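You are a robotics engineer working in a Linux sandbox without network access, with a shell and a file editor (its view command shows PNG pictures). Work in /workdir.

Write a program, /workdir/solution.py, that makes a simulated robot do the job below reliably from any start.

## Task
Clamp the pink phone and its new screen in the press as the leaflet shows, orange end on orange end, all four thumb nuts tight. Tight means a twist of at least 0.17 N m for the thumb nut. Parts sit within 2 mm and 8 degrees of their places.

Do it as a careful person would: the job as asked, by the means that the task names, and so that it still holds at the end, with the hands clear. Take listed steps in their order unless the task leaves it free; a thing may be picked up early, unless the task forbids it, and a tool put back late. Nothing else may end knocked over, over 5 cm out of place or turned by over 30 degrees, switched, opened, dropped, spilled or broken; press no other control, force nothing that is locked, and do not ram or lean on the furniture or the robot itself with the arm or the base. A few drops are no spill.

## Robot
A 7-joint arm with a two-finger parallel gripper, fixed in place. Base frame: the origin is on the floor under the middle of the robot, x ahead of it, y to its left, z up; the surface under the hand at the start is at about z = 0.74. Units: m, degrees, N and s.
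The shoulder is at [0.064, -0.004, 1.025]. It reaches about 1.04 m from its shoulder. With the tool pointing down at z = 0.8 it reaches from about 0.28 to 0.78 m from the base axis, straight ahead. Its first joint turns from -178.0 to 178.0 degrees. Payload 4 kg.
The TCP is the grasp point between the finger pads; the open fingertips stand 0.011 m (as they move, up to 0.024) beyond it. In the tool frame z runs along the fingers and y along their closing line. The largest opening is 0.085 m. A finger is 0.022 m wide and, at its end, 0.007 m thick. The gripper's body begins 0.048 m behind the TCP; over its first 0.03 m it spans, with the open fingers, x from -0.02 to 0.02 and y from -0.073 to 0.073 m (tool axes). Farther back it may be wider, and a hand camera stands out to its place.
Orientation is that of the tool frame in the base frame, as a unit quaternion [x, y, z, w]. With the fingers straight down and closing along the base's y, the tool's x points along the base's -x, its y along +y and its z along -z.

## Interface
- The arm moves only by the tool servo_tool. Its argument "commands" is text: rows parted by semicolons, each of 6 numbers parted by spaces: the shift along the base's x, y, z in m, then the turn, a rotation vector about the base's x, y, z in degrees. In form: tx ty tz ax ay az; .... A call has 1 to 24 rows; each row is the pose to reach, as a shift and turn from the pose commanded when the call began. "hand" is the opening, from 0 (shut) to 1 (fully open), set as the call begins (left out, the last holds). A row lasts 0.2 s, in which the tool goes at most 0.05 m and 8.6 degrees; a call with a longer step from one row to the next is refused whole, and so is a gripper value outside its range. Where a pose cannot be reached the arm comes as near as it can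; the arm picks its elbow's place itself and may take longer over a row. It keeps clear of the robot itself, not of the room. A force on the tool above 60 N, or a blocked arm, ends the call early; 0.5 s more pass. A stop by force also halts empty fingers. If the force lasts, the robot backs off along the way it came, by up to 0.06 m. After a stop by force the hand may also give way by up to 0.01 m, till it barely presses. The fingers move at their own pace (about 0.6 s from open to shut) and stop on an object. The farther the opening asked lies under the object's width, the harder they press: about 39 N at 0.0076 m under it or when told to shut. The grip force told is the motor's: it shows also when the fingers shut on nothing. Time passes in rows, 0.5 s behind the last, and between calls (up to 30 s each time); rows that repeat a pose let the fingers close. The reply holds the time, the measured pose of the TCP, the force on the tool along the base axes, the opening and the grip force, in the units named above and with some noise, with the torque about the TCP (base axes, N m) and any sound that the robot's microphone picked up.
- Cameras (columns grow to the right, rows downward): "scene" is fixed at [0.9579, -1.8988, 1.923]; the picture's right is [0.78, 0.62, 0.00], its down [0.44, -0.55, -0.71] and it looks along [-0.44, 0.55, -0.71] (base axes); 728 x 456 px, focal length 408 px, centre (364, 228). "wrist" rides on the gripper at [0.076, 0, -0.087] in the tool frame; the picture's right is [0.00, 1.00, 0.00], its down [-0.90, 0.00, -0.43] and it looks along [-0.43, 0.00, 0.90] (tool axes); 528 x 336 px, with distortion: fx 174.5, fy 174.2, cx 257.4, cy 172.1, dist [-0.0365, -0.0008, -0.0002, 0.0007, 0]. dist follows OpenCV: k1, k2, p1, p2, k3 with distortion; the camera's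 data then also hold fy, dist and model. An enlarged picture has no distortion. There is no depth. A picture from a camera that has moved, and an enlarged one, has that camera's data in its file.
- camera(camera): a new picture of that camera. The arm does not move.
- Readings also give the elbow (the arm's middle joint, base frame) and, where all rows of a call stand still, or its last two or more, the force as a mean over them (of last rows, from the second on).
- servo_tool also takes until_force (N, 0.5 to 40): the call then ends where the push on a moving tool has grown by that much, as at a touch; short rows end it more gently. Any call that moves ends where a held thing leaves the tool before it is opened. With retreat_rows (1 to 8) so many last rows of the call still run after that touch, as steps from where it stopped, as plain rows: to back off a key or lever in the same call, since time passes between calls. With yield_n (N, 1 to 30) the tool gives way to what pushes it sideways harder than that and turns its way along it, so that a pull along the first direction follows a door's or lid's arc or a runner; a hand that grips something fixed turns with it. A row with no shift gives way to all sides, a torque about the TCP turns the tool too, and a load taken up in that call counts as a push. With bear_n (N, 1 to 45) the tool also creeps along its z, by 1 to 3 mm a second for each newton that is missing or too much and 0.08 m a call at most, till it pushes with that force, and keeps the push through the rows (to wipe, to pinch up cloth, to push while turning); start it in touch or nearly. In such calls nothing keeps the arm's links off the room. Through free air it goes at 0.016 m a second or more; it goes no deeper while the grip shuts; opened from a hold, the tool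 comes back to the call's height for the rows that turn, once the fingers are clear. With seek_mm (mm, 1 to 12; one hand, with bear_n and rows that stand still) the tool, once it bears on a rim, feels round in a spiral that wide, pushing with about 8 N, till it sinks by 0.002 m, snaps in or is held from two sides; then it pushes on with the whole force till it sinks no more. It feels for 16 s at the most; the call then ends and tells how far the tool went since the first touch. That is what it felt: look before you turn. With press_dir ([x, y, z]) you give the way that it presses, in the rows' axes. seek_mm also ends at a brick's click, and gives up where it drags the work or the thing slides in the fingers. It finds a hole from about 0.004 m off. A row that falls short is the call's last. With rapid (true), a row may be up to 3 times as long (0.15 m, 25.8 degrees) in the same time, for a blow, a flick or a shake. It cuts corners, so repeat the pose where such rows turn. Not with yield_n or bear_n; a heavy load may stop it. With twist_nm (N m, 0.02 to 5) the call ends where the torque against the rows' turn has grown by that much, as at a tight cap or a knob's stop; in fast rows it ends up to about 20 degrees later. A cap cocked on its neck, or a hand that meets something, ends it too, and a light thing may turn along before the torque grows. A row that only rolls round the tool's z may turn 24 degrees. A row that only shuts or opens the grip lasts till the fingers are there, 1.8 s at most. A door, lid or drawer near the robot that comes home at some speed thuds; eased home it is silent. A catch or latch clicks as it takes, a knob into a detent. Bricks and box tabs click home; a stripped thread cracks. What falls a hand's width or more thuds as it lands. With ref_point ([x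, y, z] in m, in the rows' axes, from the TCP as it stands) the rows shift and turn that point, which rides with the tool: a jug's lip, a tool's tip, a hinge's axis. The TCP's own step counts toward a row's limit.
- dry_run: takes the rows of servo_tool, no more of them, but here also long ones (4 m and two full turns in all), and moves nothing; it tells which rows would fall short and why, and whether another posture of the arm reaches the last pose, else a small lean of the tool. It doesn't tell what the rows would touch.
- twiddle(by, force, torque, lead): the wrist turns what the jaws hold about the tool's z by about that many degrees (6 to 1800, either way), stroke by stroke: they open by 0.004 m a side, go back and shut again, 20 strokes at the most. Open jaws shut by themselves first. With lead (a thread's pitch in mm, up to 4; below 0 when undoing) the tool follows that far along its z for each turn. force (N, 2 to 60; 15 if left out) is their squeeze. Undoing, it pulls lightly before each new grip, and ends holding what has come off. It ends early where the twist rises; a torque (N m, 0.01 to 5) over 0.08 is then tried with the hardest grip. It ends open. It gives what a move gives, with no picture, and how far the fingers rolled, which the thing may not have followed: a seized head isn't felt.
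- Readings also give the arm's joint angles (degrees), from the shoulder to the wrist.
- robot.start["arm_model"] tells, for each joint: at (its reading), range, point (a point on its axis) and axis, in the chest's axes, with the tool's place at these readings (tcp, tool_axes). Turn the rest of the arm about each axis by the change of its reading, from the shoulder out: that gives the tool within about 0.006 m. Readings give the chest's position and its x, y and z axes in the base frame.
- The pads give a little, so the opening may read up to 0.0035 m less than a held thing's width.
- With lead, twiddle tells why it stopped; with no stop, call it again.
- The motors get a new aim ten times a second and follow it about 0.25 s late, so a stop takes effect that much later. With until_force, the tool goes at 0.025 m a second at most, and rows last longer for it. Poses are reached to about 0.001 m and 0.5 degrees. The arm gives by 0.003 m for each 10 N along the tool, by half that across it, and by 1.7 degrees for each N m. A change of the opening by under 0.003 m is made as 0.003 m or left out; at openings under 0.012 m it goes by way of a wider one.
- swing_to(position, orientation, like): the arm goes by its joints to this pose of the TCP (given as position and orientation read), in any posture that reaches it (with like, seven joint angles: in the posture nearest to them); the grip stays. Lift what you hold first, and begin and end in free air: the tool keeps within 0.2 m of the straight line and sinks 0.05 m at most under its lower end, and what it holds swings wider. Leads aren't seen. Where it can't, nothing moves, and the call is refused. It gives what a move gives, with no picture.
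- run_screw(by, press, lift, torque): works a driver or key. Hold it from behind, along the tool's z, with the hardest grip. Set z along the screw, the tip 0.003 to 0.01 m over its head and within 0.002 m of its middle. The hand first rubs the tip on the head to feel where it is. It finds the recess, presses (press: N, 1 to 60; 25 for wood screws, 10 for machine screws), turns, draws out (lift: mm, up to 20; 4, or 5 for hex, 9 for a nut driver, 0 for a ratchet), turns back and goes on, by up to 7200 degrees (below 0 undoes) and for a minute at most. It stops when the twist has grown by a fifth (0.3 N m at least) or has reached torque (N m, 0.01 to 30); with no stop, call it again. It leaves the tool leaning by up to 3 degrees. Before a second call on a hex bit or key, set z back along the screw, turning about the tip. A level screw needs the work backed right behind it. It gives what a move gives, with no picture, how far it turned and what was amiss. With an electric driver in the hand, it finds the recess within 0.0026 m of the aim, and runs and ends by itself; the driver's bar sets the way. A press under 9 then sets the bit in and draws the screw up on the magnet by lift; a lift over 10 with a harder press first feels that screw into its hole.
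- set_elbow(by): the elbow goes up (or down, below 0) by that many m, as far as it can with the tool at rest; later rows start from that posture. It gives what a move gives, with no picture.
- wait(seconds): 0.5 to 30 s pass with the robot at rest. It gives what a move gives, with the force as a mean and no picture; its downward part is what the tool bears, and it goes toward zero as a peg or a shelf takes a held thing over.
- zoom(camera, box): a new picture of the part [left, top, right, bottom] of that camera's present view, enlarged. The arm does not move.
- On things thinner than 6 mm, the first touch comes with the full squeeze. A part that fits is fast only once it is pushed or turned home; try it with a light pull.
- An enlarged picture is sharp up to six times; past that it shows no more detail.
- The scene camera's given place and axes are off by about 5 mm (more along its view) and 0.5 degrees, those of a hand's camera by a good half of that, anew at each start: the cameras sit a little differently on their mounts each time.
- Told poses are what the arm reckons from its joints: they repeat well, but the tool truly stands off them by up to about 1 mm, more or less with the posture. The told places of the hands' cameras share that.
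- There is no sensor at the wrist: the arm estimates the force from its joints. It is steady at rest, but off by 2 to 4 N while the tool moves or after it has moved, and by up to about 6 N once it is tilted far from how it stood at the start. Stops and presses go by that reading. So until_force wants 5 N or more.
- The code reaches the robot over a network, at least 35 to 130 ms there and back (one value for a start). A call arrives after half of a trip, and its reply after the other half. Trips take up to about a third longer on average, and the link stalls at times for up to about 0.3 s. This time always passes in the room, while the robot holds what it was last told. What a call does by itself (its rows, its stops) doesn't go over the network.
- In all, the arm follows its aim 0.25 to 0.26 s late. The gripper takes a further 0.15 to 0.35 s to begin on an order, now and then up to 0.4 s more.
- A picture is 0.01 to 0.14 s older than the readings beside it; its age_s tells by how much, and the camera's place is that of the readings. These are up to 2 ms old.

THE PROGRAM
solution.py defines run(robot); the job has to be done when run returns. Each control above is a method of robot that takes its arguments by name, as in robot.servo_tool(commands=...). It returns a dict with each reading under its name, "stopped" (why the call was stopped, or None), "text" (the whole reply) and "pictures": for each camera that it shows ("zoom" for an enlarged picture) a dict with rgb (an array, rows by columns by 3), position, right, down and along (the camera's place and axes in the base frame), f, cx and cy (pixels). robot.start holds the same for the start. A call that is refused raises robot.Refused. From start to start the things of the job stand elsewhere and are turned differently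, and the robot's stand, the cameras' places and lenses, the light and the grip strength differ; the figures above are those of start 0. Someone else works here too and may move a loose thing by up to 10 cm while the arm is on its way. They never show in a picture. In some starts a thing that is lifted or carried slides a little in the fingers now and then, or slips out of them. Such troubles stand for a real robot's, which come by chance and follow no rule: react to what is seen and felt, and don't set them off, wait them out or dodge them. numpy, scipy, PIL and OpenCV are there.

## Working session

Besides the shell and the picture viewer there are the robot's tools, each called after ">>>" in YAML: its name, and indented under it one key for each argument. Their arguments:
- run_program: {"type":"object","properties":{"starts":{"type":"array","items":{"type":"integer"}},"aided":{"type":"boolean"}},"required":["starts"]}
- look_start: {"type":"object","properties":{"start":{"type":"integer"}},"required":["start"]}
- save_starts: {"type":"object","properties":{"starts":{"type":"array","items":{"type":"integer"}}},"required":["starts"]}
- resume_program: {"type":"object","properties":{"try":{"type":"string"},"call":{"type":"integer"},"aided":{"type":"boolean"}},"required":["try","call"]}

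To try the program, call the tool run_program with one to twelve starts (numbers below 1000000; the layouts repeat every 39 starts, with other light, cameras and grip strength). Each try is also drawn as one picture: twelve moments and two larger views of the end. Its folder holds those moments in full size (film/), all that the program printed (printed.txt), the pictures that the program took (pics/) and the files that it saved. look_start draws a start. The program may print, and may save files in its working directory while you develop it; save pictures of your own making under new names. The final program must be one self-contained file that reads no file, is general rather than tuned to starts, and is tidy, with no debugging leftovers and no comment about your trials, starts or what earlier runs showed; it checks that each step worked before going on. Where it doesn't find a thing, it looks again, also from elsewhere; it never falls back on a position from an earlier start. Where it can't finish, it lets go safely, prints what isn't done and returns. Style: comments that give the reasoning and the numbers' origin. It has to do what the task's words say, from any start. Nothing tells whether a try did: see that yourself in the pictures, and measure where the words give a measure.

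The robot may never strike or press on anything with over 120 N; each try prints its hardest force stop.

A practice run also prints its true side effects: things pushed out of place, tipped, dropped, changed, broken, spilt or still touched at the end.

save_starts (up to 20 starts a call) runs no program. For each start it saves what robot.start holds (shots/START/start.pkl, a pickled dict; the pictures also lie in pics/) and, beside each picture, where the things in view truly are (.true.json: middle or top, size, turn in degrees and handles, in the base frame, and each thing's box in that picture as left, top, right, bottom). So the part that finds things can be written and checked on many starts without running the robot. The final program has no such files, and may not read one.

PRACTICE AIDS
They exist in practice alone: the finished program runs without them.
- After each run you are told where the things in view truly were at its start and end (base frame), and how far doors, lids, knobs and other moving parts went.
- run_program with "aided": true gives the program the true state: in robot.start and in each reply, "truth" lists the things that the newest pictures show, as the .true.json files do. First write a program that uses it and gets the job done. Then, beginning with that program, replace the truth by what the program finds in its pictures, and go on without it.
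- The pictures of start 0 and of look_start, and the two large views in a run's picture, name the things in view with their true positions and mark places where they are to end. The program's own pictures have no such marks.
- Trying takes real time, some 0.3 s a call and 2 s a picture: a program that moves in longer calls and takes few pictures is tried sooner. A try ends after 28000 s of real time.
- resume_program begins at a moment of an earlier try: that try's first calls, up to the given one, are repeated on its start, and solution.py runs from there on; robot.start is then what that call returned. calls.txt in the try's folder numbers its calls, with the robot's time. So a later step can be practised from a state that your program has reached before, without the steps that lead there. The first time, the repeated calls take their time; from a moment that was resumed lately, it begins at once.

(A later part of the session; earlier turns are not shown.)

View /workdir/out/a.png

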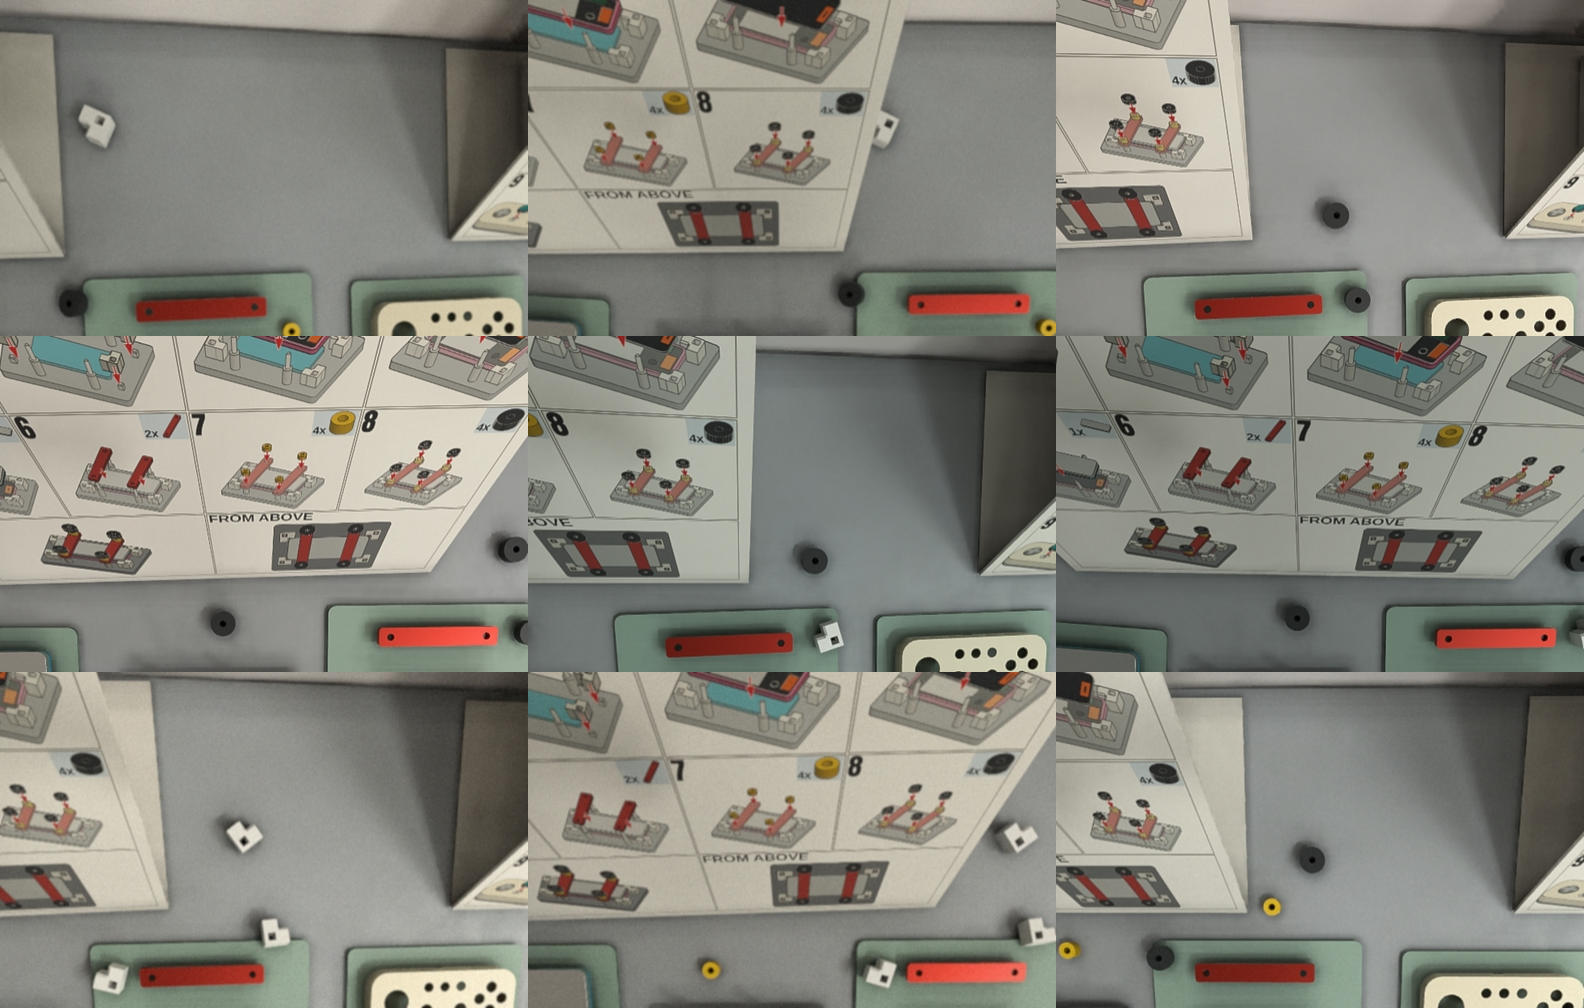

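```bash
cd /workdir; ls -la; cat lib1.py
```

```text
total 60
drwxr-xr-x  8 agent agent 4096 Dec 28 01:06 .
drwxr-xr-x 22 root  root  4096 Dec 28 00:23 ..
-rw-r--r--  1 agent agent 6334 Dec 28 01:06 collect.py
-rw-r--r--  1 agent agent 2153 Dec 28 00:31 lib0.py
-rw-r--r--  1 agent agent 2994 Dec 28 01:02 lib1.py
drwxr-xr-x  2 agent agent 4096 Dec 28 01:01 out
drwxr-xr-x  2 agent agent 4096 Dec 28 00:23 pics
drwxr-xr-x 25 agent agent 4096 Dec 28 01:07 runs
drwxr-xr-x 41 agent agent 4096 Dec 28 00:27 shots
-rw-r--r--  1 agent agent 6334 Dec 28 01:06 solution.py
drwxr-xr-x  3 agent agent 4096 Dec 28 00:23 start0
drwxr-xr-x  2 agent agent 4096 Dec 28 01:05 tools
import pickle
import numpy as np
import cv2
from scipy.spatial.transform import Rotation as Rot
UP=np.array([0,0,1.])
def frame(R=np.eye(3),p=(0,0,0)):
    T=np.eye(4); T[:3,:3]=R; T[:3,3]=p; return T
def turn(v): return Rot.from_rotvec(v,degrees=True).as_matrix()
def rotvec(R): return Rot.from_matrix(R).as_rotvec(degrees=True)
def carry(T,P): return np.asarray(P)@T[:3,:3].T+T[:3,3]
def attitude(heading,lean=(0,0,0)): return turn(lean)@turn(heading*UP)@np.diag([-1.,1,-1])
def azimuth(p): return np.degrees(np.arctan2(p[1],p[0]-.06))
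def split(T):
    z=-T[:3,2]; ax=np.cross(UP,z); lean=ax/max(np.linalg.norm(ax),1e-9)*np.degrees(np.arccos(np.clip(z[2],-1,1)))
    x=-(turn(-lean)@T[:3,0]); az=azimuth(T[:3,3]-.31*T[:3,2])
    return az+(np.degrees(np.arctan2(x[1],x[0]))-az)%360,lean
def stretch(T): return np.linalg.norm(T[:3,3]-.3095*T[:3,2]-[.06,0,1.025])
MOUNT=frame(np.array([[0,1,0],[-.9026,0,-.4305],[-.4305,0,.9026]]).T,[.076,0,-.087])
class Arm:
    def __init__(s,robot):
        s.r=robot; s.take(robot.start); s.aim=s.pose.copy(); s.log=[]
    def take(s,o):
        s.last=o; s.pose=frame(Rot.from_quat(o['orientation']).as_matrix(),o['position']); return o
    def go(s,*goals,step=.045,ang=8.,hold=0,**kw):
        path=[];A=s.aim
        for B in goals:
            (h0,l0),(h1,l1)=split(A),split(B); d=B[:3,3]-A[:3,3]
            n=max(1,int(np.ceil(max(np.linalg.norm(d)/step,(abs(h1-h0)+np.linalg.norm(l1-l0))/ang))))
            path+=[frame(attitude(h0+(h1-h0)*t,l0+(l1-l0)*t),A[:3,3]+d*t) for t in np.arange(1,n+1)/n]; A=B
        path+=[A]*hold
        while path:
            n=int(min(24,170//ang)); part,path=path[:n],path[n:]
            rows=[np.r_[T[:3,3]-s.aim[:3,3],rotvec(T[:3,:3]@s.aim[:3,:3].T)] for T in part]
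            o=s.take(s.r.servo_tool(commands=';'.join(' '.join('%.5f'%v for v in r) for r in rows),**kw))
            s.aim=part[-1]
            if o['stopped'] or np.linalg.norm(s.aim[:3,3]-s.pose[:3,3])>.004:
                print('stopped',o['stopped'],s.aim[:3,3]-s.pose[:3,3],o['joint angles']); s.aim=s.pose.copy()
                if o['stopped']: return o
        return o
    def zoom(s,P,half,tag):
        q=carry(np.linalg.inv(s.pose@MOUNT),P); x,y=q[:2]/q[2]*174.5+[257.4,172.1]
        h=np.clip(half/q[2]*174.5,28,168); w=h*528/336; x=np.clip(x,w,528-w); y=np.clip(y,h,336-h)
        o=s.r.zoom(camera='wrist',box=[int(x-w),int(y-h),int(x+w),int(y+h)])
        s.log.append(dict(tag=tag,P=np.array(P),pic=o['pictures']['zoom'],pose=s.pose.copy(),j=s.last['joint angles'],w=s.last['grip_width'],truth=o.get('truth')))
        return o
def view_pose(P,heading,dist,ang,lean0=0):
    az=np.radians(azimuth(P)); ax=np.array([np.sin(az),-np.cos(az),0])
    for lean in sorted(range(-20,46,3),key=lambda l:abs(l-lean0)):
        R=attitude(heading,ax*lean); ray=R@[-np.sin(np.radians(ang)),0,np.cos(np.radians(ang))]
        T=frame(R,P-dist*ray-R@MOUNT[:3,3])
        if .29<stretch(T)<.70: return T
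    raise RuntimeError('no view')
```

```bash
cd /workdir; cat tools/geo.py; ls tools out runs; sed -n '/^def ortho/,$p' collect.py
```

```text
import numpy as np,cv2,pickle
from scipy.spatial.transform import Rotation as Rot
np.set_printoptions(precision=4,suppress=True,linewidth=200)
def ortho(M):
    u,_,v=np.linalg.svd(M); return u@v
class V:
    def __init__(s,pic):
        s.rgb=pic['rgb']; s.img=cv2.GaussianBlur(pic['rgb'].astype(np.float32),(0,0),.7)
        s.p0=np.array(pic['position']); s.R0=ortho(np.c_[pic['right'],pic['down'],pic['along']]); s.f=pic['f']; s.c=np.array([pic['cx'],pic['cy']])-.5
    def pose(s,e): return s.p0+s.R0@e[:3], s.R0@Rot.from_rotvec(e[3:6]).as_matrix()
    def proj(s,P,e):
        p,R=s.pose(e); q=(P-p)@R; return q[:,:2]/q[:,2:]*s.f*(1+(e[6] if len(e)>6 else 0))+s.c
    def back(s,uv,z,e):
        p,R=s.pose(e); d=np.c_[(np.array(uv)-s.c)/s.f,np.ones(len(uv))]@R.T; return p+d*((z-p[2])/d[:,2:])
def rrect(a,b,r,z,n=24,m=3):
    P=[];T=[]
    for k,(sx,sy) in enumerate([(1,1),(-1,1),(-1,-1),(1,-1)]):
        for t in (np.arange(m)+.5)/max(m,1):
            an=(k+t)*np.pi/2; P.append([sx*(a-r)+r*np.cos(an),sy*(b-r)+r*np.sin(an),z]);T.append([-np.sin(an),np.cos(an),0])
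        for t in np.linspace(-.9,.9,n):
            if k%2==0: P.append([t*(a-r),sy*b,z]);T.append([-sy,0,0])
            else: P.append([sx*a,t*(b-r),z]);T.append([0,sx,0])
    return np.array(P),np.array(T,float)
def circ(r,z,n=24):
    an=np.arange(n)*2*np.pi/n
    return np.c_[r*np.cos(an),r*np.sin(an),np.full(n,z)],np.c_[-np.sin(an),np.cos(an),0*an]
def seg(a,b,n=8):
    a=np.array(a,float);b=np.array(b,float);t=np.linspace(.15,.85,n)[:,None]
    return a+(b-a)*t,np.tile((b-a)/np.linalg.norm(b-a),(n,1))
def measure(v,uv,t,reach):
    n=np.c_[t[:,1],-t[:,0]]; s=np.arange(-reach-1,reach+1.01,.5)
    G=uv[:,None,None]+n[:,None,None]*s[None,:,None,None]+t[:,None,None]*np.array([-1.5,0,1.5])[None,None,:,None]
    G=G.reshape(len(uv),-1,2).astype(np.float32)
    I=cv2.remap(v.img,G[...,0],G[...,1],cv2.INTER_LINEAR,borderMode=cv2.BORDER_REPLICATE).reshape(len(uv),len(s),3,3).mean(2)
    g=np.linalg.norm(I[:,2:]-I[:,:-2],axis=2); s=s[1:-1]
    k=np.clip((g*np.exp(-.5*(s/reach)**2)).argmax(1),1,len(s)-2); i=np.arange(len(uv))
    a,b,c=g[i,k-1],g[i,k],g[i,k+1]; d=s[k]+.5*np.clip(.5*(a-c)/np.minimum(a-2*b+c,-1e-6),-1,1)
    ok=(uv>3).all(1)&(uv[:,0]<v.img.shape[1]-4)&(uv[:,1]<v.img.shape[0]-4)
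    return uv+n*d[:,None],n,np.clip((b-2)/8,0,1)*ok
def fit(views,model,x,free,reaches,prior=None):
    keys=list(free)
    def allp(x):
        out=[]
        for i,v in enumerate(views):
            e=np.array([x[k] for k in ('ex','ey','ez','rx','ry','rz','ef')])
            if 'd%d_0'%i in x: e[:3]+=[x['d%d_%d'%(i,k)] for k in range(3)]
            P,T,w=model(x,v.pose(e)[0]); uv=v.proj(P,e); t=v.proj(P+1e-4*T,e)-uv
            out.append((uv,t/np.linalg.norm(t,axis=1)[:,None],w))
        return out
    for reach in reaches:
        A=allp(x); M=[measure(v,a[0],a[1],reach) for v,a in zip(views,A)]
        tg=np.vstack([m[0] for m in M]);n=np.vstack([m[1] for m in M]);w0=np.concatenate([m[2]*a[2] for m,a in zip(M,A)])
        res=lambda x:((np.vstack([a[0] for a in allp(x)])-tg)*n).sum(1)
        r=res(x); J=np.stack([(res({**x,k:x[k]+1e-5})-r)/1e-5 for k in keys],1)
        d=np.zeros(len(keys)); Pm=np.array([1/(prior or {}).get(k,1)**2 for k in keys]); x0=np.array([x[k] if k in (prior or {}) else 0 for k in keys])
        for it in range(5):
            rr=r+J@d; w=w0/(1+(rr/(reach/4))**2)
            d=-np.linalg.solve(J.T@(J*w[:,None])+np.diag(Pm),J.T@(w*r)+Pm*x0)
        x={**x,**{k:x[k]+dd for k,dd in zip(keys,d)}}
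    print('median res',np.median(np.abs(rr[w0>.5])))
    return x,allp(x)
def draw(views,A,idx,fn,sc=1):
    ims=[]
    for i in idx:
        im=cv2.resize(views[i].rgb[:,:,::-1],None,fx=sc,fy=sc,interpolation=cv2.INTER_CUBIC).copy()
        for (u,v),w in zip(A[i][0],A[i][2]):
            if w>0: cv2.circle(im,(int(((u+.5)*sc-.5)*16),int(((v+.5)*sc-.5)*16)),12,(0,0,255),-1,cv2.LINE_AA,4)
        ims.append(cv2.resize(im,(int(528*sc),int(336*sc))))
    k=3 if sc==1 else 2
    while len(ims)%k: ims.append(ims[0]*0)
    cv2.imwrite(fn,np.vstack([np.hstack(ims[i:i+k]) for i in range(0,len(ims),k)]))
def place(x,parts):
    R=Rot.from_euler('z',x['yaw']).as_matrix()
    return np.vstack([p[0] for p in parts])@R.T+[x['x'],x['y'],x['z']],np.vstack([p[1] for p in parts])@R.T,np.concatenate([np.broadcast_to(p[2] if len(p)>2 else 1.,len(p[0])) for p in parts])
def local(x,c): return Rot.from_euler('z',x['yaw']).inv().apply(c-[x['x'],x['y'],x['z']])
def show(x): print({k:round(float(v)*1000,2) for k,v in x.items() if not k.startswith('d')})
def facing(PT,c,sign=1):
    P,T=PT; N=np.c_[T[:,1],-T[:,0],0*T[:,0]]; d=c-P; return P,T,1.*(sign*(N*d).sum(1)/np.linalg.norm(d,axis=1)>.02)
def sides(cx,cy,r,z0,z1,c,n=8):
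    d=c[:2]-[cx,cy]; a=np.arctan2(d[1],d[0]); b=np.arccos(min(1,r/np.linalg.norm(d)))
    return [seg([cx+r*np.cos(a+s*b),cy+r*np.sin(a+s*b),z0],[cx+r*np.cos(a+s*b),cy+r*np.sin(a+s*b),z1],n)+(1.*(np.linalg.norm(d)>.03),) for s in(1,-1)]
out:
a.png
cal0.pkl
cal1.pkl
geo0.pkl
leaf.png
m0.png
m1.png
m2.png
phys0.pkl
phys1.pkl

runs:
002_start1
004_start0
005_start0
006_start0
007_start0
008_start0
009_start0
010_start11
010_start22
010_start23
010_start8
011_start10
011_start14
011_start16
011_start18
011_start2
011_start26
011_start28
011_start33
011_start36
011_start6
011_start8
011_start9

tools:
g1.py
g2.py
g3.py
geo.py
mont.py
sv.py
t1.py
truthplot.py
def ortho(pic,T,hx,hy,res):
    X,Y=np.meshgrid(np.arange(-hx,hx,res),np.arange(-hy,hy,res)); P=carry(T,np.stack([X,Y,0*X],-1))
    q=(P-pic['position'])@np.c_[pic['right'],pic['down'],pic['along']]; uv=(q[...,:2]/np.maximum(q[...,2:],1e-3)*pic['f']+[pic['cx']-.5,pic['cy']-.5]).astype(np.float32)
    return cv2.remap(pic['rgb'],uv[...,0],uv[...,1],cv2.INTER_LINEAR).astype(np.float32)
def pad(pic):
    im=ortho(pic,frame(p=[.4,.4,.759]),.5,.5,.002); m=(im[...,0]<.5*np.minimum(im[...,1],im[...,2]))&(im[...,2]>30)
    for c in cv2.findContours(m.astype(np.uint8),cv2.RETR_EXTERNAL,cv2.CHAIN_APPROX_NONE)[0]:
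        (x,y),(w,h),an=cv2.minAreaRect(c)
        if w<h: w,h,an=h,w,an+90
        if abs(w*2-100)<15 and abs(h*2-48)<12:
            P=np.array([x*.002-.1,y*.002-.1,.755]); az=azimuth(P); return P,(an-az+180)%180-180+az
def run(robot):
    try: collect(robot)
    finally: pickle.dump(A.log,open('log.pkl','wb'))
def collect(robot):
    global A
    a=A=Arm(robot); things={}
    def note(o):
        for t in o.get('truth') or []: things[(t['name'],tuple(t['centre']))]=t
        return o
    note(robot.start)
    sg=60 if robot.start['joint angles'][6]>0 else -60
    T=frame(attitude(40+180+sg),[.06+.42*np.cos(.7),.42*np.sin(.7),1.08])
    try:
        o=a.take(robot.swing_to(position=T[:3,3].tolist(),orientation=Rot.from_matrix(T[:3,:3]).as_quat().tolist(),like=[40,20,0,80,0,80,sg])); a.aim=T
        if abs(o['joint angles'][2])>20: print('swing',o['time_s'],o['stopped'],o['joint angles'],o['position'])
    except robot.Refused as e: print('refused',e); a.go(T)
    P=np.array([.06+.55*np.cos(.75),.55*np.sin(.75),.755]); fast=dict(ang=16,step=.08,rapid=True,hold=1)
    a.go(view_pose(P,43+180,.42,12,12),**fast); o=note(a.zoom(P,.25,'search'))
    P,yaw=pad(o['pictures']['zoom']); F=turn(yaw*UP)
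    for w,u0,us in ((-.16,0,(-.12,.12)),(.06,0,(-.12,.12)),(.28,0,(-.12,.12)),(.28,.2,(.02,)),(.05,.2,(.02,))):
        Q=P+F@[w,u0,0]; a.go(view_pose(Q,yaw+270,.40 if u0 else .36,12,15 if u0 else 12),**fast)
        for u in us: note(a.zoom(Q+F@[0,u,0],.15,'survey'))
    note(a.zoom(P+F@[0,.25,.12],.06,'leaflet'))
    a.go(view_pose(P,yaw+270,.36,12,12),**fast)
    for h,d,an in ((180,.2,20),(225,.28,-5),(270,.2,20),(315,.28,-5),(360,.2,20)):
        a.go(view_pose(P,yaw+h,d,an),**fast); note(a.zoom(P,.085,'press'))
    T=frame(attitude(yaw+360),[P[0],P[1],.788]); a.go(T,hand=0)
    T=T.copy(); T[2,3]-=.01; o=a.go(T,step=.0005,until_force=6); a.log.append(dict(tag='touch',o=o['position'],f=o['contact_force']))
    T=T.copy(); T[2,3]=.88; a.go(T); a.go(T,hand=.45)
    for t in sorted(things.values(),key=lambda t:azimuth(t['centre'])):
        if t['name'] not in('corner block','thumb nut','spring buffer','clamp bar','open pink phone','new glass screen','pressure plate'): continue
        Q=np.array(t['centre']); small=t['size'][0]<.05; h=azimuth(Q)+180+np.random.uniform(-40,40); far=((Q-P)@F)[1]>.14
        a.go(view_pose(Q,h,.33 if far else .2,-3),hand=.45 if small else .85,**fast); note(a.zoom(Q,.045 if small else .08,t))
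        if far: continue
        a.go(view_pose(Q,h+np.random.uniform(-40,40),.18,28),hold=1); a.zoom(Q,.027 if small else .08,t)
        T=a.aim.copy(); T[2,3]+=.03; a.go(T)
    a.log.append(dict(tag='things',things=list(things.values())))
```

View /workdir/start0/pics/000_scene.png

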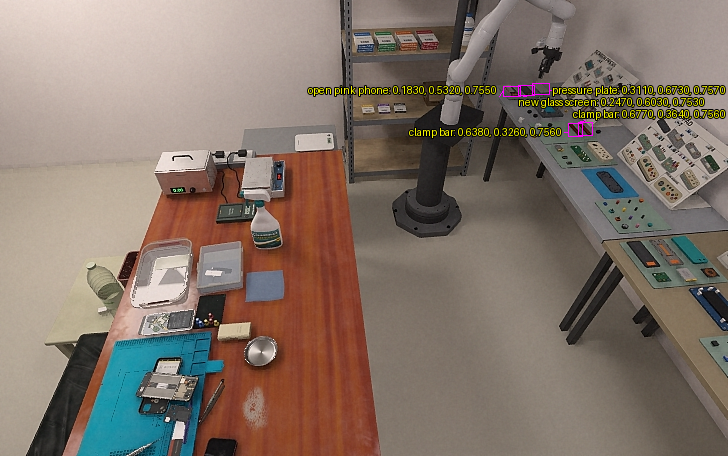

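```bash
cd /workdir; cat tools/mont.py tools/sv.py tools/g2.py; ls runs/011_start8 runs/011_start8/pics | head -80; python3 - <<'E'
import pickle
L=pickle.load(open('runs/011_start8/log.pkl','rb'))
for t in L[-1]['things']: print(t)
E
```

```text
import pickle,cv2,numpy as np,json
for k,rng in enumerate([range(0,12),range(12,24),range(24,39)]):
    ims=[]
    for s in rng:
        d=pickle.load(open(f'shots/{s}/start.pkl','rb'))
        im=d['pictures']['wrist']['rgb'][:,:,::-1].copy()
        print(s,im.shape,d['position'],d['orientation'],d['joint angles'],d['pictures']['wrist']['f'],d['pictures']['wrist'].get('dist'), d['pictures']['scene']['position'])
        im=cv2.resize(im,(528,336))
        cv2.putText(im,str(s),(5,25),0,1,(0,0,255),2)
        ims.append(im)
    while len(ims)%3: ims.append(ims[0]*0)
    cv2.imwrite(f'out/m{k}.png',np.vstack([np.hstack(ims[i:i+3]) for i in range(0,len(ims),3)]))
import cv2,numpy as np,pickle,sys,glob
sys.path.insert(0,'.')
from collect import pad
ims=[]
for s in sys.argv[1:]:
    L=pickle.load(open(f'runs/{s}/log.pkl','rb'))
    ims+=[cv2.resize(L[i]['pic']['rgb'][:,:,::-1],(528,336)) for i in [7,8]]
    th=L[-1]['things']; P,yaw=pad(L[0]['pic']); a=np.radians(yaw); F=np.array([[np.cos(a),-np.sin(a)],[np.sin(a),np.cos(a)]])
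    print(s,[(t['name'][:5],((np.array(t['centre'][:2])-P[:2])@F).round(3).tolist(),round(t['yaw']-yaw)) for t in th if 'leaflet' in t['name'] or ((np.array(t['centre'][:2])-P[:2])@F)[1]>.125 and t['size'][0]<.03],[l['o'][2] for l in L if l['tag']=='touch'])
ims=ims[:9]
cv2.imwrite('out/a.png',np.vstack([np.hstack(ims[i:i+3]) for i in range(0,9,3)]))
import sys; sys.path.insert(0,'tools')
from geo import *
L=pickle.load(open('out/geo0.pkl','rb'))
views=[V(l['pic']) for l in L[:18]]
x=pickle.load(open('out/cal0.pkl','rb'))
def m2(x,c):
    c=local(x,c)
    parts=[facing(rrect(x['a'],x['b'],x['r'],x['h']),c,-1),rrect(x['A'],x['B'],x['R'],0)]
    for i in(1,-1):
        for j in (1,-1):
            P,T=rrect(x['pa'],x['pa'],0,x['pz'],3,0); parts.append((P+[i*x['px'],j*x['py'],0],T))
            P,T=rrect(x['pb'],x['pb'],0,0,3,0); parts.append(facing((P+[i*x['px'],j*x['py'],0],T),c))
            o=np.array([i*x['sx'],j*x['sy'],0])
            P,T=circ(x['sr'],x['sz'],12); parts.append((P+o,T))
            P,T=circ(x['cr'],x['cz'],16); parts.append(facing((P+o,T),c))
            P,T=circ(x['cr'],0,16); parts.append(facing((P+o,T),c))
            parts+=sides(o[0],o[1],x['tr'],x['cz']+.005,x['sz'],c)+sides(o[0],o[1],x['cr'],0,x['cz'],c)
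    return place(x,parts)
dz=x['z']-.753; x['z']=.753; x['ez']+=dz*.9026; x['ey']-=dz*.4305; x['pb']=.003; x['pa']=.002
cal=['ex','ey','ez','rx','ry','rz','x','y','yaw']
dk=[k for k in x if k[0]=='d']
g=['a','b','h','px','py','pz','sx','sy','sz','cz','pa','pb','sr','cr','tr']
x,A=fit(views,m2,x,cal+g+dk,[4,3,3,2,2,2],{k:.0003 for k in dk});show(x)
print(np.array([x[k] for k in dk]).reshape(-1,3).T*1000)
x2,A=fit(views,m2,x,cal+g+dk+['ef'],[3,2,2,2],{k:.0003 for k in dk});show(x2)
x2,A=fit(views,m2,x,cal+g+dk+['A','B'],[3,2,2,2],{k:.0003 for k in dk});show(x2)
pickle.dump(x,open('out/cal1.pkl','wb'))
runs/011_start8:
calls.txt
film
film.png
log.pkl
pics
printed.txt
solution.py

runs/011_start8/pics:
000_scene.json
000_scene.png
000_wrist.json
000_wrist.png
004_zoom.json
004_zoom.png
006_zoom.json
006_zoom.png
007_zoom.json
007_zoom.png
010_zoom.json
010_zoom.png
011_zoom.json
011_zoom.png
013_zoom.json
013_zoom.png
014_zoom.json
014_zoom.png
016_zoom.json
016_zoom.png
018_zoom.json
018_zoom.png
019_zoom.json
019_zoom.png
023_zoom.json
023_zoom.png
025_zoom.json
025_zoom.png
028_zoom.json
028_zoom.png
030_zoom.json
030_zoom.png
032_zoom.json
032_zoom.png
041_zoom.json
041_zoom.png
044_zoom.json
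044_zoom.png
047_zoom.json
047_zoom.png
049_zoom.json
049_zoom.png
053_zoom.json
053_zoom.png
055_zoom.json
055_zoom.png
058_zoom.json
058_zoom.png
061_zoom.json
061_zoom.png
064_zoom.json
064_zoom.png
066_zoom.json
066_zoom.png
070_zoom.json
070_zoom.png
072_zoom.json
072_zoom.png
076_zoom.json
076_zoom.png
078_zoom.json
078_zoom.png
082_zoom.json
082_zoom.png
084_zoom.json
084_zoom.png
088_zoom.json
088_zoom.png
090_zoom.json
090_zoom.png
{'name': 'corner block', 'centre': [0.605, 0.339, 0.753], 'size': [0.023, 0.023, 0.019], 'yaw': 46.0, 'tilt': 24, 'foot_top_z': [0.74, 0.767]}
{'name': 'corner block', 'centre': [0.784, 0.486, 0.749], 'size': [0.023, 0.023, 0.019], 'yaw': -70.0, 'tilt': 0, 'foot_top_z': [0.74, 0.759]}
{'name': 'corner block', 'centre': [0.422, 0.207, 0.749], 'size': [0.023, 0.023, 0.019], 'yaw': 128.0, 'tilt': 0, 'foot_top_z': [0.74, 0.759]}
{'name': 'corner block', 'centre': [0.479, 0.287, 0.749], 'size': [0.023, 0.023, 0.019], 'yaw': -103.0, 'tilt': 0, 'foot_top_z': [0.74, 0.759]}
{'name': 'open pink phone', 'centre': [0.253, 0.465, 0.755], 'size': [0.124, 0.058, 0.007], 'yaw': -49.0, 'tilt': 0, 'foot_top_z': [0.752, 0.759]}
{'name': 'new glass screen', 'centre': [0.325, 0.527, 0.753], 'size': [0.124, 0.058, 0.003], 'yaw': -49.0, 'tilt': 0, 'foot_top_z': [0.752, 0.755]}
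{'name': 'pressure plate', 'centre': [0.397, 0.589, 0.757], 'size': [0.124, 0.058, 0.01], 'yaw': -49.0, 'tilt': 0, 'foot_top_z': [0.752, 0.762]}
{'name': 'clamp bar', 'centre': [0.691, 0.27, 0.756], 'size': [0.116, 0.018, 0.008], 'yaw': -45.0, 'tilt': 0, 'foot_top_z': [0.752, 0.76]}
{'name': 'clamp bar', 'centre': [0.73, 0.309, 0.756], 'size': [0.116, 0.018, 0.008], 'yaw': -45.0, 'tilt': 0, 'foot_top_z': [0.752, 0.76]}
{'name': 'spring buffer', 'centre': [0.357, 0.389, 0.745], 'size': [0.016, 0.016, 0.01], 'yaw': -126.0, 'tilt': 0, 'foot_top_z': [0.74, 0.75]}
{'name': 'spring buffer', 'centre': [0.501, 0.187, 0.75], 'size': [0.016, 0.016, 0.01], 'yaw': 107.0, 'tilt': 0, 'foot_top_z': [0.745, 0.755]}
{'name': 'thumb nut', 'centre': [0.659, 0.395, 0.75], 'size': [0.024, 0.024, 0.014], 'yaw': -127.0, 'tilt': 30, 'foot_top_z': [0.737, 0.763]}
{'name': 'thumb nut', 'centre': [0.594, 0.031, 0.747], 'size': [0.024, 0.024, 0.014], 'yaw': -9.0, 'tilt': 0, 'foot_top_z': [0.74, 0.754]}
{'name': 'thumb nut', 'centre': [0.539, 0.07, 0.747], 'size': [0.024, 0.024, 0.014], 'yaw': -10.0, 'tilt': 0, 'foot_top_z': [0.74, 0.754]}
{'name': 'small battery', 'centre': [0.707, 0.021, 0.756], 'size': [0.044, 0.028, 0.008], 'yaw': -45.0, 'tilt': 0, 'foot_top_z': [0.752, 0.76]}
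{'name': 'spring buffer', 'centre': [0.771, 0.234, 0.75], 'size': [0.016, 0.016, 0.01], 'yaw': 2.0, 'tilt': 0, 'foot_top_z': [0.745, 0.755]}
{'name': 'spring buffer', 'centre': [0.7, 0.159, 0.75], 'size': [0.016, 0.016, 0.01], 'yaw': 113.0, 'tilt': 0, 'foot_top_z': [0.745, 0.755]}
{'name': 'screen parts board', 'centre': [0.325, 0.527, 0.746], 'size': [0.17, 0.29, 0.012], 'yaw': -49.0, 'tilt': 0, 'foot_top_z': [0.74, 0.752]}
{'name': 'screen press base', 'centre': [0.505, 0.393, 0.772], 'size': [0.172, 0.124, 0.063], 'yaw': -45.0, 'tilt': 0, 'foot_top_z': [0.74, 0.803]}
{'name': 'thumb nut', 'centre': [0.747, 0.196, 0.752], 'size': [0.024, 0.024, 0.014], 'yaw': -77.0, 'tilt': 0, 'foot_top_z': [0.745, 0.759]}
{'name': 'clamp parts board', 'centre': [0.645, 0.224, 0.746], 'size': [0.21, 0.3, 0.012], 'yaw': -45.0, 'tilt': 0, 'foot_top_z': [0.74, 0.752]}
{'name': 'press leaflet', 'centre': [0.601, 0.646, 0.873], 'size': [0.42, 0.193, 0.265], 'yaw': -45.0, 'tilt': 0, 'foot_top_z': [0.74, 1.005]}
```

```bash
cd /workdir; cat > tools/m.py <<'E'
import cv2,numpy as np,pickle
def mont(ims,k,fn='/workdir/out/a.png',size=None,rgb=True):
    ims=[np.clip(i,0,255).astype(np.uint8) for i in ims]
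    ims=[cv2.cvtColor(i,cv2.COLOR_GRAY2BGR) if i.ndim==2 else (i[:,:,::-1] if rgb else i) for i in ims]
    size=size or ims[0].shape[1::-1]
    ims=[cv2.resize(np.ascontiguousarray(i),size,interpolation=cv2.INTER_AREA if i.shape[1]>size[0] else cv2.INTER_CUBIC) for i in ims]
    while len(ims)%k: ims.append(ims[0]*0)
    cv2.imwrite(fn,np.vstack([np.hstack(ims[i:i+k]) for i in range(0,len(ims),k)]))
def log(s): return pickle.load(open(f'/workdir/runs/{s}/log.pkl','rb'))
E
python3 - <<'E'
import sys; sys.path.insert(0,'tools')
from m import *
L=log('011_start8')
mont([l['pic']['rgb'] for l in L[:9]],3)
ims=[]
for s in ['011_start8','011_start2','011_start9']:
    L=log(s)
    for l in L:
        if isinstance(l['tag'],dict) and l['tag']['size'][0]<.05: ims.append(l['pic']['rgb'][:,96:432])
print(len(ims))
mont(ims[:60],10,'out/b.png',(190,190))
E
```

```text
70
```

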